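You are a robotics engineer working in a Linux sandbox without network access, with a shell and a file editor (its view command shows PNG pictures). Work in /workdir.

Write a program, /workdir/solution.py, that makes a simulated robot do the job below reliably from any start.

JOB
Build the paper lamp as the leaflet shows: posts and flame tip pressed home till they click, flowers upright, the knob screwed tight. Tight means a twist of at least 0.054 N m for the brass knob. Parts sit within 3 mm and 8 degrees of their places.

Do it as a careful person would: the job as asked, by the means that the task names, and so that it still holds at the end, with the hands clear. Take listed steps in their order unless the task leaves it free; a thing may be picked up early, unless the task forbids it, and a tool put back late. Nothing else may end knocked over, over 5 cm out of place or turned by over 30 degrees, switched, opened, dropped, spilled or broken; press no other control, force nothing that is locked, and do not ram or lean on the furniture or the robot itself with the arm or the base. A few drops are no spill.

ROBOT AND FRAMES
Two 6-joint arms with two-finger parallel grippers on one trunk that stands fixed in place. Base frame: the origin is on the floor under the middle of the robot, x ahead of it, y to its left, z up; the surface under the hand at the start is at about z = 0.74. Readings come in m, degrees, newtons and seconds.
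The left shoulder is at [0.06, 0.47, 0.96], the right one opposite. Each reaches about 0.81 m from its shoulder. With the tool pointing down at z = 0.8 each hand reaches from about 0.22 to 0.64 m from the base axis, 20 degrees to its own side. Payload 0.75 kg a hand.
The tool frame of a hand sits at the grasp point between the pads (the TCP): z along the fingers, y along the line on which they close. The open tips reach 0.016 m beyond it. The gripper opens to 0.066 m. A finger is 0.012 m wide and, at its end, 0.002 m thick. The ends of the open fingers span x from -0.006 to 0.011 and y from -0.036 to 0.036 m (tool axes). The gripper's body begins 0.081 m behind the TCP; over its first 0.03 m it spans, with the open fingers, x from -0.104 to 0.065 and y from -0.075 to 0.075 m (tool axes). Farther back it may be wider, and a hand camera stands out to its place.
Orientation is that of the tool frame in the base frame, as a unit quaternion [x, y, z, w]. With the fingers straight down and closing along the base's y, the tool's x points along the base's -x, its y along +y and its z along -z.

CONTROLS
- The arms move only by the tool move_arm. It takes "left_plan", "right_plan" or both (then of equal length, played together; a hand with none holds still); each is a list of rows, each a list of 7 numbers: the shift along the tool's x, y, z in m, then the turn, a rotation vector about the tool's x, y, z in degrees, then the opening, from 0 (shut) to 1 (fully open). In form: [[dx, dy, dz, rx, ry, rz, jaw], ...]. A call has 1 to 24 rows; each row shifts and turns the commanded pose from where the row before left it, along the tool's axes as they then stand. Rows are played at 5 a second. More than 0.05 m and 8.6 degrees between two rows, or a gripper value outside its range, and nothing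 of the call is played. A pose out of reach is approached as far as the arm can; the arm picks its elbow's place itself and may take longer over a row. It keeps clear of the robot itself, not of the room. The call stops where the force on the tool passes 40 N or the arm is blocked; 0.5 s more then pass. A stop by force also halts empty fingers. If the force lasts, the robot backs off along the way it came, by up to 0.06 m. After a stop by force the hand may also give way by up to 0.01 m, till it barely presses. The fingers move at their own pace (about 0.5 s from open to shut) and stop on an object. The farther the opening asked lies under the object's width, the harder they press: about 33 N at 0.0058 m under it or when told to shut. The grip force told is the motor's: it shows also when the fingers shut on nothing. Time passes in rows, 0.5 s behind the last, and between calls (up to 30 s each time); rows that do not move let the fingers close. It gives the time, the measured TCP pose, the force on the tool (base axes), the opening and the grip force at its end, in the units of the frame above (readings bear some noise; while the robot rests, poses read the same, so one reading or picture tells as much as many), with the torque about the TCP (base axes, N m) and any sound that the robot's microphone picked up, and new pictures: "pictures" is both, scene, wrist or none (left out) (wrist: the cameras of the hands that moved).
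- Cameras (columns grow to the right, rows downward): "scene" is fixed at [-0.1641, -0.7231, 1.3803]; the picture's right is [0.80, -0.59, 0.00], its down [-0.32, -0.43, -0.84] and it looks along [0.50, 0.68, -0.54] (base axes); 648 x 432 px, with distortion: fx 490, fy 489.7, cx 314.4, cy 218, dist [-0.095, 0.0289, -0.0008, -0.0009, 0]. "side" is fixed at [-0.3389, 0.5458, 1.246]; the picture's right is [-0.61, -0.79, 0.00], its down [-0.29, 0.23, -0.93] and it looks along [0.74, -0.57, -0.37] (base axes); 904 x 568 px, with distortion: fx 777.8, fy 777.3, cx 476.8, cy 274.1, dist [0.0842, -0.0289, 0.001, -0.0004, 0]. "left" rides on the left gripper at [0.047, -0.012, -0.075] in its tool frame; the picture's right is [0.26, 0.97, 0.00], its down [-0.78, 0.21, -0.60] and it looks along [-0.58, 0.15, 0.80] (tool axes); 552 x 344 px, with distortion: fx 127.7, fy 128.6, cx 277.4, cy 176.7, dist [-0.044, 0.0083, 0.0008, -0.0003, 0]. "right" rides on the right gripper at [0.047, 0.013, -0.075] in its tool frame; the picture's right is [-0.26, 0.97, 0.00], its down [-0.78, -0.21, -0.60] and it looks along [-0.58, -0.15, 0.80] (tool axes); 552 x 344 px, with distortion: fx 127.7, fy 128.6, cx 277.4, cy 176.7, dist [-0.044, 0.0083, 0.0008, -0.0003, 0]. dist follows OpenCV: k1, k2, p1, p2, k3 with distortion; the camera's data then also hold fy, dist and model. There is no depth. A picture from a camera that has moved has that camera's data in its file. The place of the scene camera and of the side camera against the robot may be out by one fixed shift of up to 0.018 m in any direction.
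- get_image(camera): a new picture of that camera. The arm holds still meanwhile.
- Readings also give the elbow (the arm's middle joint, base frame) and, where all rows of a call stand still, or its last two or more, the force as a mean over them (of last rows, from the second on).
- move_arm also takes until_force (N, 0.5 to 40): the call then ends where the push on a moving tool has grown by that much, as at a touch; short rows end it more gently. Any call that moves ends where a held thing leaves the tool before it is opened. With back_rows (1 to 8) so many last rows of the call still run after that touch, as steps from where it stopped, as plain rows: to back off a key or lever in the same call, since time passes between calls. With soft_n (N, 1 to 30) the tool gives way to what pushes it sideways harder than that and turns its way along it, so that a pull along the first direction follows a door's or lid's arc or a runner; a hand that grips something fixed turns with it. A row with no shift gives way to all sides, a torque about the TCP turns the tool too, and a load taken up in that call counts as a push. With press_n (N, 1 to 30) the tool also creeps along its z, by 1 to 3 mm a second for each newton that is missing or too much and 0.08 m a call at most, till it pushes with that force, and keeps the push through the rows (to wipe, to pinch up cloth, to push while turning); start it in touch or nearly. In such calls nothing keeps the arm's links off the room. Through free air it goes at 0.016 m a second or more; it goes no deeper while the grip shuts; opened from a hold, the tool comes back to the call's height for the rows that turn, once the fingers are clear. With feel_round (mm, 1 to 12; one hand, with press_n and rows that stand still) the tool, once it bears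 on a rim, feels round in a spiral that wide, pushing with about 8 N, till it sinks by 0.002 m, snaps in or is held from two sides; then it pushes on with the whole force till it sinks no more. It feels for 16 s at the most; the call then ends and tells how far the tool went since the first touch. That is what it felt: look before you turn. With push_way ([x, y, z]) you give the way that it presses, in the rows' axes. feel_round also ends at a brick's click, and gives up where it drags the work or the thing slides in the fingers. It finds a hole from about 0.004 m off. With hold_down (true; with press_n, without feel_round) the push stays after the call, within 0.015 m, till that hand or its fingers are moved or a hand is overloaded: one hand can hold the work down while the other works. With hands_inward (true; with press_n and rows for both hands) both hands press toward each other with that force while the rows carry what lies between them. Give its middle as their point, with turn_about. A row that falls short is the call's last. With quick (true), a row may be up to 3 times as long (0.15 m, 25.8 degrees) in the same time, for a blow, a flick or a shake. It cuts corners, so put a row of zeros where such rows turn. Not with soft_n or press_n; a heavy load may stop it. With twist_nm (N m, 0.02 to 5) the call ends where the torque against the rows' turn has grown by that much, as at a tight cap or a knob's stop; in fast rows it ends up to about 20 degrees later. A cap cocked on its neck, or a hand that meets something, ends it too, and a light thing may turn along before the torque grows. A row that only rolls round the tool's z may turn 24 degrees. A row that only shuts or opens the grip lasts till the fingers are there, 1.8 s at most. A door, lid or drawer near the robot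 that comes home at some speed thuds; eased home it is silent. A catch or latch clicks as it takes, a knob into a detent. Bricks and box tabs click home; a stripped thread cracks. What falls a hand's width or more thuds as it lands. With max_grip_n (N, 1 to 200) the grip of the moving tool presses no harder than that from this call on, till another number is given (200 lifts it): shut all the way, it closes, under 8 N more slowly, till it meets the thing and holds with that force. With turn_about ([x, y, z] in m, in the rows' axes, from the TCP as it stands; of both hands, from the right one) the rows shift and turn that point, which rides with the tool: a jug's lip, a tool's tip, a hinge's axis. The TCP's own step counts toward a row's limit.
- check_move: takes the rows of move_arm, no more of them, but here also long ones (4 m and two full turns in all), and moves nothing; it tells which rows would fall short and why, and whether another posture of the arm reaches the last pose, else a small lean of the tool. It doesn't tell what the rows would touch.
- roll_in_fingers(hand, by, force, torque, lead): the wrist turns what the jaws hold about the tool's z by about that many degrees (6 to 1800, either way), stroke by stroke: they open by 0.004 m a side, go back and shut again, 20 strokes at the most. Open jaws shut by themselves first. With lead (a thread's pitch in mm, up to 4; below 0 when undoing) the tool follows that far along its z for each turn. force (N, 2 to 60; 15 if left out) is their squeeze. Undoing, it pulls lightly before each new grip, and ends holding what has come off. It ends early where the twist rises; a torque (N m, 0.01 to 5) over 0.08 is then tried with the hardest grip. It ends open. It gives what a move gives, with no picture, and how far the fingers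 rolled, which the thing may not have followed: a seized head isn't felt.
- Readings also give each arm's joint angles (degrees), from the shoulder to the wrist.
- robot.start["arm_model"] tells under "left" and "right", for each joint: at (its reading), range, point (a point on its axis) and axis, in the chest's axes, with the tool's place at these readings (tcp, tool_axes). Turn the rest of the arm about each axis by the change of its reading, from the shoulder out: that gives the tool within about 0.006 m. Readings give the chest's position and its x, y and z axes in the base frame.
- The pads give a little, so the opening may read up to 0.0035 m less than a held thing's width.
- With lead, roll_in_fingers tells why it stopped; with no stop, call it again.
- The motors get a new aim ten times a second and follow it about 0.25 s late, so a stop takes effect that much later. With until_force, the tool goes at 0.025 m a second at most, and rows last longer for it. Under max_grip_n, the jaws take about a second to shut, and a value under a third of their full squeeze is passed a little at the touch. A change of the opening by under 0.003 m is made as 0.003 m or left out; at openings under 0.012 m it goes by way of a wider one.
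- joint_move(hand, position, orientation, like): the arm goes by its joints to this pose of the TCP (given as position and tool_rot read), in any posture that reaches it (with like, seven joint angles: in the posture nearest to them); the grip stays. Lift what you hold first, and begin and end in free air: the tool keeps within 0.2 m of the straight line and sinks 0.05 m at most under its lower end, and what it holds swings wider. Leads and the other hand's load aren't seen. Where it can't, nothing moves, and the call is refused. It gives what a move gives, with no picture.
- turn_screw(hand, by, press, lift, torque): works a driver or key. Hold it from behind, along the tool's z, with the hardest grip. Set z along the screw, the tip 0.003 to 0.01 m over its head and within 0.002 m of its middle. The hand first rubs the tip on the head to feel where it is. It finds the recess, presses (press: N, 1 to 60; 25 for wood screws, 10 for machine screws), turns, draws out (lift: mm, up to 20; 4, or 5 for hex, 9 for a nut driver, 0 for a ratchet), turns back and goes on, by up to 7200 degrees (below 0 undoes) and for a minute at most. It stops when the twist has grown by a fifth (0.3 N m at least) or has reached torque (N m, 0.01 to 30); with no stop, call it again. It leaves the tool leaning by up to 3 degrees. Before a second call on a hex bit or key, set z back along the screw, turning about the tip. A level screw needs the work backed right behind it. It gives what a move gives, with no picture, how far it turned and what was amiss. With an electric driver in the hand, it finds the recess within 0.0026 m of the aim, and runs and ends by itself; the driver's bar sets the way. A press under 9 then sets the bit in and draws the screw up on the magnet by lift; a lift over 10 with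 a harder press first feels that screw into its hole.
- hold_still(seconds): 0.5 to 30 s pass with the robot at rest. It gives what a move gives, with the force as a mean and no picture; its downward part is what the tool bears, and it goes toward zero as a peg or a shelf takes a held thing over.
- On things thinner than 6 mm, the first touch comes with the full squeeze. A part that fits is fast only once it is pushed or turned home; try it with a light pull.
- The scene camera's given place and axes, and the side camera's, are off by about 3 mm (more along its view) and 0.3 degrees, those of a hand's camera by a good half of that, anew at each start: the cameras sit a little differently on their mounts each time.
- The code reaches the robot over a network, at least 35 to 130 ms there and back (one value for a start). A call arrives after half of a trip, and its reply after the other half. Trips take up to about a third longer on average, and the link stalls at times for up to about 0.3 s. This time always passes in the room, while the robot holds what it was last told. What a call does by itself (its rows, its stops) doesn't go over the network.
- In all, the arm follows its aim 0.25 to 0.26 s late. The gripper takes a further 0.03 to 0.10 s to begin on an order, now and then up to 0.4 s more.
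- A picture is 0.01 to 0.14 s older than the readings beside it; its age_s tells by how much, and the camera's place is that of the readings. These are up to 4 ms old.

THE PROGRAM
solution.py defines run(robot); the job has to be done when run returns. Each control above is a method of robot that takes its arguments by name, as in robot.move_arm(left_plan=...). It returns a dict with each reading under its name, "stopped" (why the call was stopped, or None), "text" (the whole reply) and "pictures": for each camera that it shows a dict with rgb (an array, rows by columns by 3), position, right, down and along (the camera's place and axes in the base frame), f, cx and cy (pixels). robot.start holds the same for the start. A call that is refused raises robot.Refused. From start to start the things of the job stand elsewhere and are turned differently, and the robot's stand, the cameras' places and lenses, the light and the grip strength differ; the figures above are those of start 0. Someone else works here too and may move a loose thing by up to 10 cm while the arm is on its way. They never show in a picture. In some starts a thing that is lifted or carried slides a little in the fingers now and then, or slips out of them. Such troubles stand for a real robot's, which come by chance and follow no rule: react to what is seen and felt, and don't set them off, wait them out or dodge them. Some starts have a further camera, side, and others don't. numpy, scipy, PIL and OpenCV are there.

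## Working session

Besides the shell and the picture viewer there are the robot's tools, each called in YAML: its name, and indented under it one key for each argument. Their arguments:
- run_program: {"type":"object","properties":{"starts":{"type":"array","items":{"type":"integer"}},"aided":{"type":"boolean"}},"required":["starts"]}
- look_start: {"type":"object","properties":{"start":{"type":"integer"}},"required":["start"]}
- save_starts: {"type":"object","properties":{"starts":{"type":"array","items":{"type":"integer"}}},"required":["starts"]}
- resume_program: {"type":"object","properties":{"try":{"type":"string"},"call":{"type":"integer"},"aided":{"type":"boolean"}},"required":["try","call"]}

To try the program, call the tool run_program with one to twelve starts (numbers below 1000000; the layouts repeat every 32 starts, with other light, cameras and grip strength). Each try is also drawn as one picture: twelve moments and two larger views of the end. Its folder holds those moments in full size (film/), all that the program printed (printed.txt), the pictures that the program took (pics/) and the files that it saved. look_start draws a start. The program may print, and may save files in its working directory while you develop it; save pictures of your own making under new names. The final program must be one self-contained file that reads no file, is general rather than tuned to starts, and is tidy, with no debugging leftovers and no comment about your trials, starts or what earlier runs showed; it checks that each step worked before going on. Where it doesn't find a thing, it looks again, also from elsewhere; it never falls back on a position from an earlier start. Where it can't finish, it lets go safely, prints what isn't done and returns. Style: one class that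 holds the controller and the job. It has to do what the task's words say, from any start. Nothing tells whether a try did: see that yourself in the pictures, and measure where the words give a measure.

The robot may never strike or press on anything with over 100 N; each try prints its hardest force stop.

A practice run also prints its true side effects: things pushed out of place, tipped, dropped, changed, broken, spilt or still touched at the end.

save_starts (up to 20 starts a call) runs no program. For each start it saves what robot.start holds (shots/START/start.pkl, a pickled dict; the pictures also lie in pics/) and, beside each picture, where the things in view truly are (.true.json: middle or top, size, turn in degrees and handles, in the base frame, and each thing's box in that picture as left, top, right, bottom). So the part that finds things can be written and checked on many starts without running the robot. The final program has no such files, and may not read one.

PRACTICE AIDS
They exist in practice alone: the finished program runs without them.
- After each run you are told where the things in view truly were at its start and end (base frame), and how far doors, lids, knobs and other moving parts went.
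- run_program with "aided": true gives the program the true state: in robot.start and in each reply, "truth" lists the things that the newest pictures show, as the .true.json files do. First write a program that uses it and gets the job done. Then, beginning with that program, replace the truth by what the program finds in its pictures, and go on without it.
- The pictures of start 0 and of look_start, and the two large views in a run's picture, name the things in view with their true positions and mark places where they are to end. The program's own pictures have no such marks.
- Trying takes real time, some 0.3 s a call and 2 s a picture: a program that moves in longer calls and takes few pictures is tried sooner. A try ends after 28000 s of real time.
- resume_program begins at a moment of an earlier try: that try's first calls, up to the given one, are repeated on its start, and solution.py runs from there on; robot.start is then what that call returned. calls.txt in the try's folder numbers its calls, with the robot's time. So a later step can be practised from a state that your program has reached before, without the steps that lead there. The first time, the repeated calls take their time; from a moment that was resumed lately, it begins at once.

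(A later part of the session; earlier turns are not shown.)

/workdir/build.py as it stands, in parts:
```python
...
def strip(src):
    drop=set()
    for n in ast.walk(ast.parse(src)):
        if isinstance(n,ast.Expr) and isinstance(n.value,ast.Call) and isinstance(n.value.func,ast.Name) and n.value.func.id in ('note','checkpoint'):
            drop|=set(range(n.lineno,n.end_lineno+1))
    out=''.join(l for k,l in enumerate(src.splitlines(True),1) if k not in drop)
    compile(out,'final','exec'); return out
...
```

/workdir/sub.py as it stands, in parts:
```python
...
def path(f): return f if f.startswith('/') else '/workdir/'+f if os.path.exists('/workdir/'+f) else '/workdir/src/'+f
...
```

run_program:
  starts: [1021,1022,1023,1024,1025,1026,1027,1028,1029,1030,1031]

```text
start 1021: the program ran to its end; ended at 1344 s after 1130 calls; force stops 0; side effects: none; picture: runs/053_start1021/film.png
truly, at the start (base frame, m): battery candle middle [0.294, 0.042, 0.769], turned 103.0 degrees; paper pane middle [0.485, 0.035, 0.815], turned 0.0 degrees; paper pane middle [0.485, 0.083, 0.815], turned 0.0 degrees; paper pane middle [0.485, 0.131, 0.815], turned 0.0 degrees; paper pane middle [0.485, 0.179, 0.815], turned 0.0 degrees; lattice lid middle [0.37, -0.493, 0.758], turned 69.0 degrees; flame tip middle [0.4, 0.13, 0.757], turned 10.0 degrees; grooved post middle [0.345, -0.289, 0.766], turned -137.0 degrees; grooved post middle [0.393, -0.289, 0.766], turned -137.0 degrees; grooved post middle [0.441, -0.289, 0.766], turned -137.0 degrees; grooved post middle [0.489, -0.289, 0.766], turned -137.0 degrees; brass knob middle [0.347, 0.192, 0.759], turned -22.0 degrees; lamp base middle [0.47, -0.1, 0.762], turned -90.0 degrees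; grey craft board middle [0.435, -0.1, 0.758], turned -90.0 degrees; calculator clear button middle [0.591, 0.09, 0.756], slid to -0.0 (shut 0.0, open 0.002); calculator zero button middle [0.591, 0.063, 0.756], slid to -0.0 (shut 0.0, open 0.002)
truly, at the end (base frame, m): battery candle middle [0.468, -0.099, 0.795], turned 58.0 degrees; paper pane middle [0.468, -0.048, 0.835], turned -180.0 degrees; paper pane middle [0.518, -0.098, 0.835], turned -90.0 degrees; paper pane middle [0.469, -0.149, 0.835], turned -179.0 degrees; paper pane middle [0.418, -0.1, 0.835], turned -89.0 degrees; lattice lid middle [0.468, -0.099, 0.912], turned 180.0 degrees; flame tip middle [0.468, -0.099, 0.83], turned 177.0 degrees; grooved post middle [0.419, -0.149, 0.834], turned 92.0 degrees; grooved post middle [0.418, -0.049, 0.834], turned 3.0 degrees; grooved post middle [0.519, -0.148, 0.834], turned 93.0 degrees; grooved post middle [0.518, -0.048, 0.834], turned 92.0 degrees; brass knob middle [0.468, -0.099, 0.924], turned -113.0 degrees; bunch of keys middle [0.392, 0.455, 0.743], turned -17.0 degrees; wind-up radio crank middle [0.52, 0.47, 0.839], turned to -0.0 degrees (shut 0.0, open 360.0); wind-up radio middle [0.519, 0.503, 0.782], turned -88.0 degrees; washers drawer middle [0.431, -0.804, 1.083], slid to 0.0 (shut 0.0, open 0.095)
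truly, parts that move: calculator clear button slides from 0 (shut) to 2 (open) mm: -0 at the start, -0 to -0 on the way, -0 at the end; calculator zero button slides from 0 (shut) to 2 (open) mm: -0 at the start, -0 to -0 on the way, -0 at the end; wind-up radio crank turns from 0 (shut) to 360 (open) degrees: -0 at the start, -0 to -0 on the way, -0 at the end; calculator plus button slides from 0 (shut) to 2 (open) mm: -0 at the start, -0 to -0 on the way, -0 at the end; spares drawer slides from 0 (shut) to 95 (open) mm: 0 at the start, 0 to 0 on the way, 0 at the end; cash box left dial turns from 0 (shut) to 324 (open) degrees: 0 at the start, 0 to 0 on the way, 0 at the end; calculator equals button slides from 0 (shut) to 2 (open) mm: -0 at the start, -0 to -0 on the way, -0 at the end; wind-up radio mode switch slides from 0 (shut) to 16 (open) mm: 0 at the start, 0 to 0 on the way, 0 at the end
Trouble: the knob is not where it was.
The knob is tight, with about 0.17 N m.
The lamp is built.

start 1022: the program ran to its end; ended at 1354 s after 1114 calls; force stops 0; side effects: none; picture: runs/053_start1022/film.png
truly, at the start (base frame, m): battery candle middle [0.41, 0.053, 0.773], turned 170.0 degrees; paper pane middle [0.535, 0.185, 0.815], turned 0.0 degrees; paper pane middle [0.535, 0.233, 0.815], turned 0.0 degrees; paper pane middle [0.535, 0.281, 0.815], turned 0.0 degrees; paper pane middle [0.535, 0.329, 0.815], turned 0.0 degrees; lattice lid middle [0.462, -0.344, 0.758], turned 151.0 degrees; flame tip middle [0.59, 0.367, 0.757], turned -171.0 degrees; grooved post middle [0.395, -0.139, 0.766], turned -141.0 degrees; grooved post middle [0.443, -0.139, 0.766], turned -141.0 degrees; grooved post middle [0.491, -0.139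, 0.766], turned -141.0 degrees; grooved post middle [0.539, -0.139, 0.766], turned -141.0 degrees; brass knob middle [0.401, 0.368, 0.759], turned 25.0 degrees; grey craft board middle [0.485, 0.05, 0.758], turned -90.0 degrees; calculator clear button middle [0.641, 0.241, 0.756], slid to -0.0 (shut 0.0, open 0.002); calculator zero button middle [0.641, 0.214, 0.756], slid to -0.0 (shut 0.0, open 0.002); lamp base middle [0.52, 0.05, 0.762], turned -90.0 degrees
truly, at the end (base frame, m): battery candle middle [0.435, 0.059, 0.795], turned 133.0 degrees; paper pane middle [0.434, 0.109, 0.835], turned 3.0 degrees; paper pane middle [0.485, 0.061, 0.835], turned -88.0 degrees; paper pane middle [0.438, 0.009, 0.835], turned 2.0 degrees; paper pane middle [0.385, 0.057, 0.835], turned -88.0 degrees; lattice lid middle [0.435, 0.059, 0.912], turned 92.0 degrees; flame tip middle [0.435, 0.059, 0.83], turned 100.0 degrees; grooved post middle [0.387, 0.007, 0.834], turned 4.0 degrees; grooved post middle [0.483, 0.111, 0.834], turned -180.0 degrees; grooved post middle [0.487, 0.011, 0.834], turned 93.0 degrees; grooved post middle [0.383, 0.107, 0.834], turned 180.0 degrees; brass knob middle [0.435, 0.059, 0.924], turned 149.0 degrees; washers drawer middle [0.481, -0.654, 1.083], slid to 0.0 (shut 0.0, open 0.095); spares drawer middle [0.481, -0.654, 1.024], slid to 0.0 (shut 0.0, open 0.095); cells drawer middle [0.481, -0.654, 1.142], slid to -0.0 (shut 0.0, open 0.095); folded glasses middle [0.452, -0.5, 0.761], turned 1.0 degrees
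truly, parts that move: calculator clear button slides from 0 (shut) to 2 (open) mm: -0 at the start, -0 to -0 on the way, -0 at the end; calculator zero button slides from 0 (shut) to 2 (open) mm: -0 at the start, -0 to -0 on the way, -0 at the end; wind-up radio crank turns from 0 (shut) to 360 (open) degrees: -0 at the start, -0 to -0 on the way, -0 at the end; right pencil drawer slides from 0 (shut) to 300 (open) mm: 0 at the start, 0 to 0 on the way, 0 at the end; spares drawer slides from 0 (shut) to 95 (open) mm: 0 at the start, 0 to 0 on the way, 0 at the end; top desk drawer slides from 0 (shut) to 364 (open) mm: 0 at the start, 0 to 0 on the way, 0 at the end; calculator plus button slides from 0 (shut) to 2 (open) mm: -0 at the start, -0 to -0 on the way, -0 at the end; washers drawer slides from 0 (shut) to 95 (open) mm: 0 at the start, 0 to 0 on the way, 0 at the end
Trouble: the right arm stopped: stopped in row 1 (right hand): the held thing left the tool; the commanded pose is now the measured one.
The knob is tight, with about 0.16 N m.
The lamp is built.

start 1023: the program ran to its end; ended at 1475 s after 1167 calls; force stops 0; side effects: none; picture: runs/053_start1023/film.png
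truly, at the start (base frame, m): battery candle middle [0.526, 0.257, 0.773], turned 95.0 degrees; paper pane middle [0.585, 0.035, 0.815], turned 0.0 degrees; paper pane middle [0.585, 0.083, 0.815], turned 0.0 degrees; paper pane middle [0.585, 0.131, 0.815], turned 0.0 degrees; paper pane middle [0.585, 0.179, 0.815], turned 0.0 degrees; lattice lid middle [0.506, -0.485, 0.758], turned -52.0 degrees; flame tip middle [0.445, -0.039, 0.757], turned -59.0 degrees; grooved post middle [0.445, -0.289, 0.766], turned -145.0 degrees; grooved post middle [0.493, -0.289, 0.766], turned -145.0 degrees; grooved post middle [0.541, -0.289, 0.766], turned -145.0 degrees; grooved post middle [0.589, -0.289, 0.766], turned -145.0 degrees; brass knob middle [0.507, 0.089, 0.759], turned -173.0 degrees; grey craft board middle [0.535, -0.1, 0.758], turned -90.0 degrees; lamp base middle [0.57, -0.1, 0.762], turned -90.0 degrees; calculator clear button middle [0.691, 0.09, 0.756], slid to -0.0 (shut 0.0, open 0.002)
truly, at the end (base frame, m): battery candle middle [0.479, -0.138, 0.795], turned 95.0 degrees; paper pane middle [0.478, -0.087, 0.835], turned -180.0 degrees; paper pane middle [0.529, -0.137, 0.835], turned -89.0 degrees; paper pane middle [0.48, -0.188, 0.835], turned -179.0 degrees; paper pane middle [0.43, -0.138, 0.835], turned -89.0 degrees; lattice lid middle [0.48, -0.137, 0.912], turned 0.0 degrees; flame tip middle [0.479, -0.138, 0.83], turned -127.0 degrees; grooved post middle [0.43, -0.188, 0.834], turned 92.0 degrees; grooved post middle [0.529, -0.087, 0.834], turned 93.0 degrees; grooved post middle [0.53, -0.187, 0.834], turned 93.0 degrees; grooved post middle [0.429, -0.088, 0.834], turned 3.0 degrees; brass knob middle [0.48, -0.137, 0.924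], turned -153.0 degrees; bunch of keys middle [0.491, 0.483, 0.743], turned 27.0 degrees; wind-up radio crank middle [0.614, 0.467, 0.839], turned to -0.0 degrees (shut 0.0, open 360.0); wind-up radio mode switch middle [0.579, 0.478, 0.771], slid to 0.0 (shut 0.0, open 0.016)
truly, parts that move: calculator clear button slides from 0 (shut) to 2 (open) mm: -0 at the start, -0 to -0 on the way, -0 at the end; wind-up radio crank turns from 0 (shut) to 360 (open) degrees: -0 at the start, -0 to -0 on the way, -0 at the end; right pencil drawer slides from 0 (shut) to 300 (open) mm: 0 at the start, 0 to 0 on the way, 0 at the end; spares drawer slides from 0 (shut) to 95 (open) mm: 0 at the start, 0 to 0 on the way, 0 at the end; calculator plus button slides from 0 (shut) to 2 (open) mm: -0 at the start, -0 to -0 on the way, -0 at the end; wind-up radio mode switch slides from 0 (shut) to 16 (open) mm: 0 at the start, 0 to 0 on the way, 0 at the end; calculator zero button slides from 0 (shut) to 2 (open) mm: -0 at the start, -0 to -0 on the way, -0 at the end; left pencil drawer slides from 0 (shut) to 300 (open) mm: 0 at the start, 0 to 0 on the way, 0 at the end
Trouble: the candle is not where it was.
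Trouble: the right arm stopped: stopped in row 3 (right hand): the held thing left the tool; the commanded pose is now the measured one.
The knob is tight, with about 0.23 N m.
The lamp is built.

start 1024: the program ran to its end; ended at 1387 s after 1140 calls; force stops 0; side effects: none; picture: runs/053_start1024/film.png
truly, at the start (base frame, m): battery candle middle [0.251, 0.036, 0.77], turned -8.0 degrees; paper pane middle [0.435, 0.135, 0.815], turned 0.0 degrees; paper pane middle [0.435, 0.183, 0.815], turned 0.0 degrees; paper pane middle [0.435, 0.231, 0.815], turned 0.0 degrees; paper pane middle [0.435, 0.279, 0.815], turned 0.0 degrees; lattice lid middle [0.431, -0.398, 0.758], turned 153.0 degrees; flame tip middle [0.267, 0.219, 0.757], turned 14.0 degrees; grooved post middle [0.295, -0.189, 0.766], turned -151.0 degrees; grooved post middle [0.343, -0.189, 0.766], turned -151.0 degrees; grooved post middle [0.391, -0.189, 0.766], turned -151.0 degrees; grooved post middle [0.439, -0.189, 0.766], turned -151.0 degrees; brass knob middle [0.395, 0.351, 0.759], turned 153.0 degrees; lamp base middle [0.42, 0.0, 0.762], turned -90.0 degrees; grey craft board middle [0.385, 0.0, 0.758], turned -90.0 degrees; shop receipt middle [0.6, 0.015, 0.741], its own corners [[0.538, 0.041, 0.74], [0.542, -0.019, 0.74], [0.662, -0.011, 0.74], [0.658, 0.049, 0.741]], 100% lying open; lamp leaflet middle [0.629, -0.23, 0.873], turned -90.0 degrees
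truly, at the end (base frame, m): battery candle middle [0.425, 0.012, 0.795], turned -63.0 degrees; paper pane middle [0.415, 0.062, 0.835], turned 11.0 degrees; paper pane middle [0.474, 0.022, 0.835], turned -79.0 degrees; paper pane middle [0.434, -0.037, 0.835], turned -169.0 degrees; paper pane middle [0.376, 0.003, 0.835], turned -79.0 degrees; lattice lid middle [0.424, 0.013, 0.912], turned 11.0 degrees; flame tip middle [0.425, 0.012, 0.83], turned 167.0 degrees; grooved post middle [0.464, 0.072, 0.834], turned 102.0 degrees; grooved post middle [0.385, -0.046, 0.834], turned 14.0 degrees; grooved post middle [0.483, -0.026, 0.834], turned 102.0 degrees; grooved post middle [0.366, 0.052, 0.834], turned 14.0 degrees; brass knob middle [0.424, 0.013, 0.924], turned 64.0 degrees; wind-up radio crank middle [0.435, 0.517, 0.839], turned to -0.0 degrees (shut 0.0, open 360.0); washers drawer middle [0.381, -0.704, 1.083], slid to 0.0 (shut 0.0, open 0.095); spares drawer middle [0.381, -0.704, 1.024], slid to 0.0 (shut 0.0, open 0.095); cells drawer middle [0.381, -0.704, 1.142], slid to -0.0 (shut 0.0, open 0.095)
truly, parts that move: wind-up radio crank turns from 0 (shut) to 360 (open) degrees: -0 at the start, -0 to -0 on the way, -0 at the end; top desk drawer slides from 0 (shut) to 364 (open) mm: 0 at the start, 0 to 0 on the way, 0 at the end; spares drawer slides from 0 (shut) to 95 (open) mm: 0 at the start, 0 to 0 on the way, 0 at the end; calculator plus button slides from 0 (shut) to 2 (open) mm: -0 at the start, -0 to -0 on the way, -0 at the end; calculator equals button slides from 0 (shut) to 2 (open) mm: -0 at the start, -0 to -0 on the way, -0 at the end; washers drawer slides from 0 (shut) to 95 (open) mm: 0 at the start, 0 to 0 on the way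, 0 at the end; cells drawer slides from 0 (shut) to 95 (open) mm: -0 at the start, -0 to -0 on the way, -0 at the end; wind-up radio mode switch slides from 0 (shut) to 16 (open) mm: 0 at the start, 0 to 0 on the way, 0 at the end
Trouble: the flame does not find its peg.
The knob is tight, with about 0.24 N m.
The lamp is built.

start 1025: the program ran to its end; ended at 1407 s after 1123 calls; force stops 0; side effects: none; picture: runs/053_start1025/film.png
truly, at the start (base frame, m): battery candle middle [0.449, 0.113, 0.773], turned 136.0 degrees; paper pane middle [0.585, 0.035, 0.815], turned 0.0 degrees; paper pane middle [0.585, 0.083, 0.815], turned 0.0 degrees; paper pane middle [0.585, 0.131, 0.815], turned 0.0 degrees; paper pane middle [0.585, 0.179, 0.815], turned 0.0 degrees; lattice lid middle [0.508, -0.478, 0.758], turned -44.0 degrees; flame tip middle [0.396, -0.149, 0.749], turned 162.0 degrees; grooved post middle [0.445, -0.289, 0.766], turned -137.0 degrees; grooved post middle [0.493, -0.289, 0.766], turned -137.0 degrees; grooved post middle [0.541, -0.289, 0.766], turned -137.0 degrees; grooved post middle [0.589, -0.289, 0.766], turned -137.0 degrees; brass knob middle [0.424, 0.254, 0.759], turned -125.0 degrees; grey craft board middle [0.535, -0.1, 0.758], turned -90.0 degrees; lamp base middle [0.57, -0.1, 0.762], turned -90.0 degrees; bunch of keys middle [0.499, 0.429, 0.743], turned 22.0 degrees; calculator clear button middle [0.691, 0.091, 0.756], slid to -0.0 (shut 0.0, open 0.002)
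truly, at the end (base frame, m): battery candle middle [0.483, -0.141, 0.795], turned 95.0 degrees; paper pane middle [0.492, -0.092, 0.835], turned 170.0 degrees; paper pane middle [0.533, -0.149, 0.835], turned -100.0 degrees; paper pane middle [0.475, -0.19, 0.835], turned 171.0 degrees; paper pane middle [0.434, -0.133, 0.835], turned -100.0 degrees; lattice lid middle [0.484, -0.141, 0.912], turned -10.0 degrees; flame tip middle [0.483, -0.141, 0.83], turned -86.0 degrees; grooved post middle [0.426, -0.182, 0.834], turned -7.0 degrees; grooved post middle [0.541, -0.1, 0.834], turned 83.0 degrees; grooved post middle [0.525, -0.198, 0.834], turned 83.0 degrees; grooved post middle [0.443, -0.083, 0.834], turned -7.0 degrees; brass knob middle [0.484, -0.141, 0.924], turned -35.0 degrees; bunch of keys middle [0.499, 0.429, 0.743], turned 22.0 degrees; wind-up radio crank middle [0.616, 0.407, 0.839], turned to -0.0 degrees (shut 0.0, open 360.0)
truly, parts that move: calculator clear button slides from 0 (shut) to 2 (open) mm: -0 at the start, -0 to -0 on the way, -0 at the end; wind-up radio crank turns from 0 (shut) to 360 (open) degrees: -0 at the start, -0 to -0 on the way, -0 at the end; right pencil drawer slides from 0 (shut) to 300 (open) mm: 0 at the start, 0 to 0 on the way, 0 at the end; top desk drawer slides from 0 (shut) to 364 (open) mm: 0 at the start, 0 to 0 on the way, 0 at the end; spares drawer slides from 0 (shut) to 95 (open) mm: 0 at the start, 0 to 0 on the way, 0 at the end; calculator plus button slides from 0 (shut) to 2 (open) mm: -0 at the start, -0 to -0 on the way, -0 at the end; calculator zero button slides from 0 (shut) to 2 (open) mm: -0 at the start, -0 to -0 on the way, -0 at the end; wind-up radio mode switch slides from 0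 (shut) to 16 (open) mm: 0 at the start, 0 to 0 on the way, 0 at the end
The knob is tight, with about 0.21 N m.
The lamp is built.

start 1026: the program ran to its end; ended at 1203 s after 989 calls; force stops 0; side effects: none; picture: runs/053_start1026/film.png
truly, at the start (base frame, m): battery candle middle [0.345, 0.002, 0.773], turned -124.0 degrees; paper pane middle [0.485, 0.185, 0.815], turned 0.0 degrees; paper pane middle [0.485, 0.233, 0.815], turned 0.0 degrees; paper pane middle [0.485, 0.281, 0.815], turned 0.0 degrees; paper pane middle [0.485, 0.329, 0.815], turned 0.0 degrees; lattice lid middle [0.387, -0.313, 0.758], turned 14.0 degrees; flame tip middle [0.338, 0.067, 0.757], turned -55.0 degrees; grooved post middle [0.345, -0.139, 0.766], turned -144.0 degrees; grooved post middle [0.393, -0.139, 0.766], turned -144.0 degrees; grooved post middle [0.441, -0.139, 0.766], turned -144.0 degrees; grooved post middle [0.489, -0.139, 0.766], turned -144.0 degrees; brass knob middle [0.302, 0.223, 0.751], turned 45.0 degrees; grey craft board middle [0.435, 0.05, 0.758], turned -90.0 degrees; lamp base middle [0.47, 0.05, 0.762], turned -90.0 degrees; calculator plus button middle [0.591, 0.159, 0.756], slid to -0.0 (shut 0.0, open 0.002); calculator equals button middle [0.591, 0.186, 0.756], slid to -0.0 (shut 0.0, open 0.002)
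truly, at the end (base frame, m): battery candle middle [0.468, 0.049, 0.795], turned -126.0 degrees; paper pane middle [0.469, 0.1, 0.835], turned -1.0 degrees; paper pane middle [0.518, 0.048, 0.835], turned -91.0 degrees; paper pane middle [0.467, -0.001, 0.835], turned 179.0 degrees; paper pane middle [0.419, 0.051, 0.835], turned -91.0 degrees; lattice lid middle [0.468, 0.049, 0.912], turned 178.0 degrees; flame tip middle [0.469, 0.049, 0.83], turned -155.0 degrees; grooved post middle [0.419, 0.1, 0.834], turned 177.0 degrees; grooved post middle [0.417, 0.0, 0.834], turned 1.0 degrees; grooved post middle [0.519, 0.098, 0.834], turned 177.0 degrees; grooved post middle [0.517, -0.002, 0.834], turned 89.0 degrees; brass knob middle [0.468, 0.049, 0.924], turned -152.0 degrees; washers drawer middle [0.431, -0.654, 1.083], slid to 0.0 (shut 0.0, open 0.095); spares drawer middle [0.431, -0.654, 1.024], slid to 0.0 (shut 0.0, open 0.095); cells drawer middle [0.431, -0.654, 1.142], slid to -0.0 (shut 0.0, open 0.095); folded glasses middle [0.424, -0.532, 0.761], turned 15.0 degrees
truly, parts that move: calculator plus button slides from 0 (shut) to 2 (open) mm: -0 at the start, -0 to -0 on the way, -0 at the end; calculator equals button slides from 0 (shut) to 2 (open) mm: -0 at the start, -0 to -0 on the way, -0 at the end; wind-up radio crank turns from 0 (shut) to 360 (open) degrees: -0 at the start, -0 to -0 on the way, -0 at the end; wind-up radio mode switch slides from 0 (shut) to 16 (open) mm: 0 at the start, 0 to 0 on the way, 0 at the end; right pencil drawer slides from 0 (shut) to 300 (open) mm: 0 at the start, 0 to 0 on the way, 0 at the end; spares drawer slides from 0 (shut) to 95 (open) mm: 0 at the start, 0 to 0 on the way, 0 at the end; top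 desk drawer slides from 0 (shut) to 364 (open) mm: 0 at the start, 0 to 0 on the way, 0 at the end; washers drawer slides from 0 (shut) to 95 (open) mm: 0 at the start, 0 to 0 on the way, 0 at the end
Trouble: the lid is not where it was.
The knob is tight, with about 0.17 N m.
The lamp is built.

start 1027: the program ran to its end; ended at 1131 s after 920 calls; force stops 0; side effects: none; picture: runs/053_start1027/film.png
truly, at the start (base frame, m): battery candle middle [0.301, -0.099, 0.77], turned 165.0 degrees; paper pane middle [0.485, 0.085, 0.815], turned 0.0 degrees; paper pane middle [0.485, 0.133, 0.815], turned 0.0 degrees; paper pane middle [0.485, 0.181, 0.815], turned 0.0 degrees; paper pane middle [0.485, 0.229, 0.815], turned 0.0 degrees; lattice lid middle [0.464, -0.416, 0.758], turned 71.0 degrees; flame tip middle [0.323, 0.203, 0.757], turned 121.0 degrees; grooved post middle [0.345, -0.239, 0.766], turned -149.0 degrees; grooved post middle [0.393, -0.239, 0.766], turned -149.0 degrees; grooved post middle [0.441, -0.239, 0.766], turned -149.0 degrees; grooved post middle [0.489, -0.239, 0.766], turned -149.0 degrees; brass knob middle [0.404, 0.158, 0.759], turned -106.0 degrees; lamp base middle [0.47, -0.05, 0.762], turned -90.0 degrees; grey craft board middle [0.435, -0.05, 0.758], turned -90.0 degrees; calculator zero button middle [0.591, 0.114, 0.756], slid to -0.0 (shut 0.0, open 0.002); calculator clear button middle [0.591, 0.141, 0.756], slid to -0.0 (shut 0.0, open 0.002)
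truly, at the end (base frame, m): battery candle middle [0.469, -0.047, 0.795], turned 27.0 degrees; paper pane middle [0.464, 0.003, 0.835], turned 5.0 degrees; paper pane middle [0.519, -0.042, 0.835], turned -85.0 degrees; paper pane middle [0.473, -0.097, 0.835], turned -175.0 degrees; paper pane middle [0.419, -0.051, 0.835], turned -85.0 degrees; lattice lid middle [0.469, -0.047, 0.912], turned 95.0 degrees; flame tip middle [0.469, -0.047, 0.83], turned 145.0 degrees; grooved post middle [0.424, -0.101, 0.834], turned 8.0 degrees; grooved post middle [0.514, 0.007, 0.834], turned 8.0 degrees; grooved post middle [0.523, -0.092, 0.834], turned 95.0 degrees; grooved post middle [0.414, -0.002, 0.834], turned 7.0 degrees; brass knob middle [0.469, -0.047, 0.924], turned 177.0 degrees; wind-up radio crank middle [0.492, 0.456, 0.839], turned to -0.0 degrees (shut 0.0, open 360.0); bunch of keys middle [0.396, 0.531, 0.743], turned 2.0 degrees; wind-up radio middle [0.497, 0.488, 0.782], turned -99.0 degrees; washers drawer middle [0.431, -0.754, 1.083], slid to 0.0 (shut 0.0, open 0.095)
truly, parts that move: calculator zero button slides from 0 (shut) to 2 (open) mm: -0 at the start, -0 to -0 on the way, -0 at the end; calculator clear button slides from 0 (shut) to 2 (open) mm: -0 at the start, -0 to -0 on the way, -0 at the end; wind-up radio crank turns from 0 (shut) to 360 (open) degrees: -0 at the start, -0 to -0 on the way, -0 at the end; spares drawer slides from 0 (shut) to 95 (open) mm: 0 at the start, 0 to 0 on the way, 0 at the end; cash box left dial turns from 0 (shut) to 324 (open) degrees: 0 at the start, 0 to 0 on the way, 0 at the end; calculator plus button slides from 0 (shut) to 2 (open) mm: -0 at the start, -0 to -0 on the way, -0 at the end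; calculator equals button slides from 0 (shut) to 2 (open) mm: -0 at the start, -0 to -0 on the way, -0 at the end; washers drawer slides from 0 (shut) to 95 (open) mm: 0 at the start, 0 to 0 on the way, 0 at the end
The knob is tight, with about 0.16 N m.
The lamp is built.

start 1028: the program ran to its end; ended at 1362 s after 1046 calls; force stops 0; side effects: none; picture: runs/053_start1028/film.png
truly, at the start (base frame, m): battery candle middle [0.37, -0.089, 0.773], turned 82.0 degrees; paper pane middle [0.485, -0.015, 0.815], turned 0.0 degrees; paper pane middle [0.485, 0.033, 0.815], turned 0.0 degrees; paper pane middle [0.485, 0.081, 0.815], turned 0.0 degrees; paper pane middle [0.485, 0.129, 0.815], turned 0.0 degrees; lattice lid middle [0.443, -0.585, 0.758], turned 73.0 degrees; flame tip middle [0.294, 0.135, 0.749], turned 146.0 degrees; grooved post middle [0.345, -0.339, 0.766], turned -150.0 degrees; grooved post middle [0.393, -0.339, 0.766], turned -150.0 degrees; grooved post middle [0.441, -0.339, 0.766], turned -150.0 degrees; grooved post middle [0.489, -0.339, 0.766], turned -150.0 degrees; brass knob middle [0.305, 0.177, 0.752], turned 45.0 degrees; lamp base middle [0.47, -0.15, 0.762], turned -90.0 degrees; grey craft board middle [0.435, -0.15, 0.758], turned -90.0 degrees; lamp leaflet middle [0.669, -0.397, 0.873], turned -91.0 degrees; calculator clear button middle [0.591, 0.04, 0.756], slid to -0.0 (shut 0.0, open 0.002)
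truly, at the end (base frame, m): battery candle middle [0.469, -0.149, 0.795], turned 82.0 degrees; paper pane middle [0.469, -0.1, 0.835], turned 0.0 degrees; paper pane middle [0.52, -0.149, 0.835], turned -90.0 degrees; paper pane middle [0.47, -0.2, 0.835], turned -179.0 degrees; paper pane middle [0.42, -0.15, 0.835], turned -90.0 degrees; lattice lid middle [0.469, -0.15, 0.912], turned 0.0 degrees; flame tip middle [0.469, -0.149, 0.83], turned 66.0 degrees; grooved post middle [0.42, -0.2, 0.834], turned 92.0 degrees; grooved post middle [0.519, -0.099, 0.834], turned 93.0 degrees; grooved post middle [0.52, -0.199, 0.834], turned 92.0 degrees; grooved post middle [0.419, -0.1, 0.834], turned 1.0 degrees; brass knob middle [0.469, -0.15, 0.924], turned -114.0 degrees
truly, parts that move: calculator clear button slides from 0 (shut) to 2 (open) mm: -0 at the start, -0 to -0 on the way, -0 at the end; cash box right dial turns from 0 (shut) to 324 (open) degrees: 0 at the start, 0 to 0 on the way, 0 at the end; spares drawer slides from 0 (shut) to 95 (open) mm: 0 at the start, 0 to 0 on the way, 0 at the end; cash box left dial turns from 0 (shut) to 324 (open) degrees: 0 at the start, 0 to 0 on the way, 0 at the end; calculator plus button slides from 0 (shut) to 2 (open) mm: -0 at the start, -0 to -0 on the way, -0 at the end; calculator equals button slides from 0 (shut) to 2 (open) mm: -0 at the start, -0 to -0 on the way, -0 at the end; calculator zero button slides from 0 (shut) to 2 (open) mm: -0 at the start, -0 to -0 on the way, -0 at the end; wind-up radio crank turns from 0 (shut) to 360 (open) degrees: -0 at the start, -0 to -0 on the way, -0 at the end
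The knob is tight, with about 0.20 N m.
The lamp is built.

start 1029: the program ran to its end; ended at 1762 s after 1560 calls; force stops 0; side effects: none; picture: runs/053_start1029/film.png
truly, at the start (base frame, m): battery candle middle [0.324, 0.023, 0.773], turned 165.0 degrees; paper pane middle [0.485, 0.035, 0.815], turned 0.0 degrees; paper pane middle [0.485, 0.083, 0.815], turned 0.0 degrees; paper pane middle [0.485, 0.131, 0.815], turned 0.0 degrees; paper pane middle [0.485, 0.179, 0.815], turned 0.0 degrees; lattice lid middle [0.388, -0.534, 0.758], turned -116.0 degrees; flame tip middle [0.322, 0.236, 0.757], turned -139.0 degrees; grooved post middle [0.345, -0.289, 0.766], turned -138.0 degrees; grooved post middle [0.393, -0.289, 0.766], turned -138.0 degrees; grooved post middle [0.441, -0.289, 0.766], turned -138.0 degrees; grooved post middle [0.489, -0.289, 0.766], turned -138.0 degrees; brass knob middle [0.379, 0.148, 0.759], turned -45.0 degrees; lamp base middle [0.47, -0.1, 0.762], turned -90.0 degrees; wind-up radio crank middle [0.502, 0.442, 0.839], turned to -0.0 degrees (shut 0.0, open 360.0); grey craft board middle [0.435, -0.1, 0.758], turned -90.0 degrees; fifty yen coin middle [0.605, 0.248, 0.745], turned -31.0 degrees
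truly, at the end (base frame, m): battery candle middle [0.466, -0.098, 0.795], turned 148.0 degrees; paper pane middle [0.463, -0.048, 0.835], turned -177.0 degrees; paper pane middle [0.516, -0.095, 0.835], turned -87.0 degrees; paper pane middle [0.469, -0.148, 0.835], turned -176.0 degrees; paper pane middle [0.416, -0.101, 0.835], turned -87.0 degrees; lattice lid middle [0.466, -0.098, 0.912], turned -177.0 degrees; flame tip middle [0.466, -0.098, 0.83], turned 170.0 degrees; grooved post middle [0.419, -0.151, 0.834], turned 95.0 degrees; grooved post middle [0.513, -0.045, 0.834], turned 96.0 degrees; grooved post middle [0.519, -0.145, 0.834], turned 96.0 degrees; grooved post middle [0.413, -0.051, 0.834], turned 6.0 degrees; brass knob middle [0.466, -0.098, 0.924], turned -41.0 degrees; wind-up radio crank middle [0.502, 0.442, 0.839], turned to -0.0 degrees (shut 0.0, open 360.0); bunch of keys middle [0.383, 0.446, 0.743], turned 26.0 degrees; wind-up radio mode switch middle [0.467, 0.453, 0.771], slid to 0.0 (shut 0.0, open 0.016); wind-up radio middle [0.502, 0.475, 0.782], turned -90.0 degrees
truly, parts that move: wind-up radio crank turns from 0 (shut) to 360 (open) degrees: -0 at the start, -0 to -0 on the way, -0 at the end; calculator plus button slides from 0 (shut) to 2 (open) mm: -0 at the start, -0 to -0 on the way, -0 at the end; spares drawer slides from 0 (shut) to 95 (open) mm: 0 at the start, 0 to 0 on the way, 0 at the end; calculator equals button slides from 0 (shut) to 2 (open) mm: -0 at the start, -0 to -0 on the way, -0 at the end; wind-up radio mode switch slides from 0 (shut) to 16 (open) mm: 0 at the start, 0 to 0 on the way, 0 at the end; calculator zero button slides from 0 (shut) to 2 (open) mm: -0 at the start, -0 to -0 on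 the way, -0 at the end; calculator clear button slides from 0 (shut) to 2 (open) mm: -0 at the start, -0 to -0 on the way, -0 at the end; calculator minus button slides from 0 (shut) to 2 (open) mm: -0 at the start, -0 to -0 on the way, -0 at the end
Trouble: the knob does not find its seat.
The knob is tight, with about 0.20 N m.
The lamp is built.

start 1030: the program ran to its end; ended at 1344 s after 1133 calls; force stops 0; side effects: none; picture: runs/053_start1030/film.png
truly, at the start (base frame, m): battery candle middle [0.429, 0.036, 0.773], turned 14.0 degrees; paper pane middle [0.585, 0.035, 0.815], turned 0.0 degrees; paper pane middle [0.585, 0.083, 0.815], turned 0.0 degrees; paper pane middle [0.585, 0.131, 0.815], turned 0.0 degrees; paper pane middle [0.585, 0.179, 0.815], turned 0.0 degrees; lattice lid middle [0.563, -0.533, 0.758], turned -95.0 degrees; flame tip middle [0.51, 0.187, 0.757], turned 49.0 degrees; grooved post middle [0.445, -0.289, 0.766], turned -144.0 degrees; grooved post middle [0.493, -0.289, 0.766], turned -144.0 degrees; grooved post middle [0.541, -0.289, 0.766], turned -144.0 degrees; grooved post middle [0.589, -0.289, 0.766], turned -144.0 degrees; brass knob middle [0.433, 0.129, 0.759], turned -108.0 degrees; lamp base middle [0.57, -0.1, 0.762], turned -90.0 degrees; grey craft board middle [0.535, -0.1, 0.758], turned -90.0 degrees; right pencil drawer middle [0.592, -0.188, 0.652], slid to 0.0 (shut 0.0, open 0.3); wind-up radio crank middle [0.599, 0.463, 0.839], turned to -0.0 degrees (shut 0.0, open 360.0)
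truly, at the end (base frame, m): battery candle middle [0.485, -0.142, 0.795], turned -9.0 degrees; paper pane middle [0.489, -0.092, 0.835], turned 175.0 degrees; paper pane middle [0.535, -0.146, 0.835], turned -95.0 degrees; paper pane middle [0.48, -0.192, 0.835], turned 175.0 degrees; paper pane middle [0.436, -0.138, 0.835], turned -95.0 degrees; lattice lid middle [0.484, -0.143, 0.912], turned 175.0 degrees; flame tip middle [0.485, -0.142, 0.83], turned -122.0 degrees; grooved post middle [0.431, -0.188, 0.834], turned 85.0 degrees; grooved post middle [0.539, -0.096, 0.834], turned -3.0 degrees; grooved post middle [0.531, -0.196, 0.834], turned 85.0 degrees; grooved post middle [0.439, -0.088, 0.834], turned -2.0 degrees; brass knob middle [0.484, -0.143, 0.924], turned -80.0 degrees; bunch of keys middle [0.501, 0.473, 0.743], turned -5.0 degrees; wind-up radio crank middle [0.599, 0.463, 0.839], turned to -0.0 degrees (shut 0.0, open 360.0); wind-up radio mode switch middle [0.567, 0.48, 0.771], slid to 0.0 (shut 0.0, open 0.016)
truly, parts that move: right pencil drawer slides from 0 (shut) to 300 (open) mm: 0 at the start, 0 to 0 on the way, 0 at the end; wind-up radio crank turns from 0 (shut) to 360 (open) degrees: -0 at the start, -0 to -0 on the way, -0 at the end; calculator plus button slides from 0 (shut) to 2 (open) mm: -0 at the start, -0 to -0 on the way, -0 at the end; spares drawer slides from 0 (shut) to 95 (open) mm: 0 at the start, 0 to 0 on the way, 0 at the end; wind-up radio mode switch slides from 0 (shut) to 16 (open) mm: 0 at the start, 0 to 0 on the way, 0 at the end; calculator clear button slides from 0 (shut) to 2 (open) mm: -0 at the start, -0 to -0 on the way, -0 at the end; calculator zero button slides from 0 (shut) to 2 (open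) mm: -0 at the start, -0 to -0 on the way, -0 at the end; left pencil drawer slides from 0 (shut) to 300 (open) mm: 0 at the start, 0 to 0 on the way, 0 at the end
The knob is tight, with about 0.16 N m.
The lamp is built.

start 1031: the program ran to its end; ended at 1229 s after 1001 calls; force stops 0; side effects: none; picture: runs/053_start1031/film.png
truly, at the start (base frame, m): battery candle middle [0.363, -0.031, 0.773], turned -81.0 degrees; paper pane middle [0.485, 0.135, 0.815], turned 0.0 degrees; paper pane middle [0.485, 0.183, 0.815], turned 0.0 degrees; paper pane middle [0.485, 0.231, 0.815], turned 0.0 degrees; paper pane middle [0.485, 0.279, 0.815], turned 0.0 degrees; lattice lid middle [0.494, -0.421, 0.758], turned 78.0 degrees; flame tip middle [0.384, 0.212, 0.757], turned 47.0 degrees; grooved post middle [0.345, -0.189, 0.766], turned -147.0 degrees; grooved post middle [0.393, -0.189, 0.766], turned -147.0 degrees; grooved post middle [0.441, -0.189, 0.766], turned -147.0 degrees; grooved post middle [0.489, -0.189, 0.766], turned -147.0 degrees; brass knob middle [0.316, 0.248, 0.759], turned -168.0 degrees; lamp base middle [0.47, 0.0, 0.762], turned -90.0 degrees; grey craft board middle [0.435, 0.0, 0.758], turned -90.0 degrees; lamp leaflet middle [0.679, -0.23, 0.873], turned -90.0 degrees; calculator plus button middle [0.591, 0.109, 0.756], slid to -0.0 (shut 0.0, open 0.002)
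truly, at the end (base frame, m): battery candle middle [0.467, -0.002, 0.795], turned -40.0 degrees; paper pane middle [0.467, 0.048, 0.835], turned 0.0 degrees; paper pane middle [0.517, -0.003, 0.835], turned -90.0 degrees; paper pane middle [0.467, -0.053, 0.835], turned 180.0 degrees; paper pane middle [0.417, -0.002, 0.835], turned -90.0 degrees; lattice lid middle [0.467, -0.002, 0.912], turned 89.0 degrees; flame tip middle [0.467, -0.002, 0.83], turned 140.0 degrees; grooved post middle [0.417, -0.052, 0.834], turned 2.0 degrees; grooved post middle [0.518, 0.048, 0.834], turned 178.0 degrees; grooved post middle [0.418, 0.048, 0.834], turned 2.0 degrees; grooved post middle [0.517, -0.052, 0.834], turned 92.0 degrees; brass knob middle [0.467, -0.002, 0.924], turned -67.0 degrees; washers drawer middle [0.431, -0.704, 1.083], slid to 0.0 (shut 0.0, open 0.095); spares drawer middle [0.431, -0.704, 1.024], slid to 0.0 (shut 0.0, open 0.095); cells drawer middle [0.431, -0.704, 1.142], slid to -0.0 (shut 0.0, open 0.095); folded glasses middle [0.46, -0.559, 0.761], turned -2.0 degrees
truly, parts that move: calculator plus button slides from 0 (shut) to 2 (open) mm: -0 at the start, -0 to -0 on the way, -0 at the end; wind-up radio crank turns from 0 (shut) to 360 (open) degrees: -0 at the start, -0 to -0 on the way, -0 at the end; cash box middle dial turns from 0 (shut) to 324 (open) degrees: 0 at the start, 0 to 0 on the way, 0 at the end; spares drawer slides from 0 (shut) to 95 (open) mm: 0 at the start, 0 to 0 on the way, 0 at the end; cash box left dial turns from 0 (shut) to 324 (open) degrees: 0 at the start, 0 to 0 on the way, 0 at the end; calculator equals button slides from 0 (shut) to 2 (open) mm: -0 at the start, -0 to -0 on the way, -0 at the end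; washers drawer slides from 0 (shut) to 95 (open) mm: 0 at the start, 0 to 0 on the way, 0 at the end; cells drawer slides from 0 (shut) to 95 (open) mm: -0 at the start, -0 to -0 on the way, -0 at the end
The knob is tight, with about 0.15 N m.
The lamp is built.
```

View /workdir/runs/053_start1023/film.png

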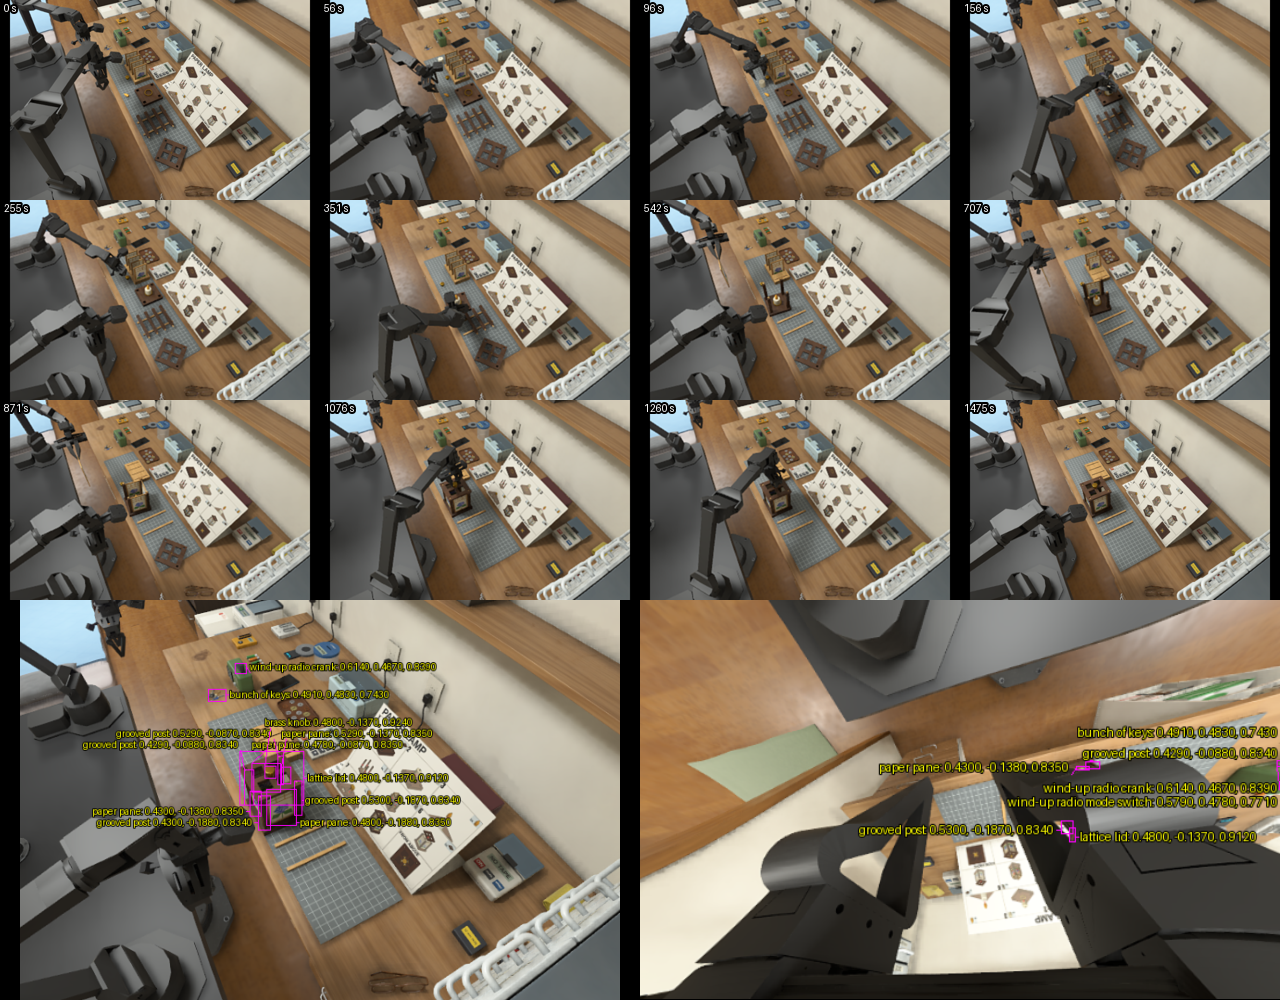

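```bash
cd /workdir && md5sum solution.py && ls runs/053_start1023 runs/053_start1023/film && for s in 1022 1023; do echo == $s; cat runs/053_start$s/printed.txt; grep -n -i -E "left the tool|thud|crack" runs/053_start$s/calls.txt | head; done; head -5 runs/053_start1023/calls.txt
```

```text
0a17c848a296705ab2af68b2124500ee  solution.py
runs/053_start1023:
calls.txt
film
film.png
pics
printed.txt
solution.py

runs/053_start1023/film:
00_0s.png
01_56s.png
02_96s.png
03_156s.png
04_255s.png
05_351s.png
06_542s.png
07_707s.png
08_871s.png
09_1076s.png
10_1260s.png
11_1475s.png
== 1022
Trouble: the right arm stopped: stopped in row 1 (right hand): the held thing left the tool; the commanded pose is now the measured one.
The knob is tight, with about 0.16 N m.
The lamp is built.
== 1023
Trouble: the candle is not where it was.
Trouble: the right arm stopped: stopped in row 3 (right hand): the held thing left the tool; the commanded pose is now the measured one.
The knob is tight, with about 0.23 N m.
The lamp is built.
1 0.9 s check_move
2 3.5 s move_arm
3 3.6 s check_move
4 5.7 s move_arm
5 5.8 s get_image
```

```bash
cd /workdir && for s in 1022 1023; do echo == $s; ls runs/053_start$s/pics | wc -l; ls runs/053_start$s/pics | head -3; ls runs/053_start$s/pics | tail -3; ls runs/053_start$s/film; awk '{print $4}' runs/053_start$s/calls.txt | sort | uniq -c; grep -v -E "(move_arm|check_move|get_image)$" runs/053_start$s/calls.txt | head -40; done; grep -n "stopped" solution.py
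```

```text
== 1022
448
000_left.json
000_left.png
000_right.json
985_left.png
993_left.json
993_left.png
00_0s.png
01_39s.png
02_90s.png
03_135s.png
04_221s.png
05_308s.png
06_486s.png
07_674s.png
08_836s.png
09_977s.png
10_1208s.png
11_1354s.png
    238 check_move
    220 get_image
    656 move_arm
== 1023
476
000_left.json
000_left.png
000_right.json
986_right.png
996_right.json
996_right.png
00_0s.png
01_56s.png
02_96s.png
03_156s.png
04_255s.png
05_351s.png
06_542s.png
07_707s.png
08_871s.png
09_1076s.png
10_1260s.png
11_1475s.png
    262 check_move
    234 get_image
    671 move_arm
1043:            if self.reply["stopped"] or "out of reach" in self.reply["text"]:
1045:                raise Stuck("the %s arm stopped: %s" % (arm.side, self.reply["stopped"] or "out of reach"))
```

```bash
cd /workdir && cat > /tmp/sheet.py <<'E'
import sys, glob, os, cv2, numpy as np
run, lo, hi, out = sys.argv[1], int(sys.argv[2]), int(sys.argv[3]), sys.argv[4]
side = sys.argv[5] if len(sys.argv) > 5 else ''
times = {int(l.split()[0]): l.split()[1] for l in open(f'runs/{run}/calls.txt') if l.strip()}
fs = sorted((int(os.path.basename(f).split('_')[0]), f) for f in glob.glob(f'runs/{run}/pics/*{side}.png'))
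fs = [(n, f) for n, f in fs if lo <= n <= hi]
print(len(fs))
tiles = []
for n, f in fs:
    im = cv2.imread(f)[40:290, 130:430]
    im = cv2.resize(im, (180, 150), interpolation=cv2.INTER_AREA)
    cv2.putText(im, f"{n} {os.path.basename(f).split('_')[1][0]} {times.get(n,'')}", (2, 12), 0, 0.42, (0, 255, 255), 1)
    tiles.append(im)
W = 10
while len(tiles) % W: tiles.append(np.zeros_like(tiles[0]))
cv2.imwrite(out, np.vstack([np.hstack(tiles[i:i+W]) for i in range(0, len(tiles), W)]))
E
python3 /tmp/sheet.py 053_start1022 800 1200 /tmp/s1022.png; python3 /tmp/sheet.py 053_start1023 800 1200 /tmp/s1023.png
```

```text
49
57
```

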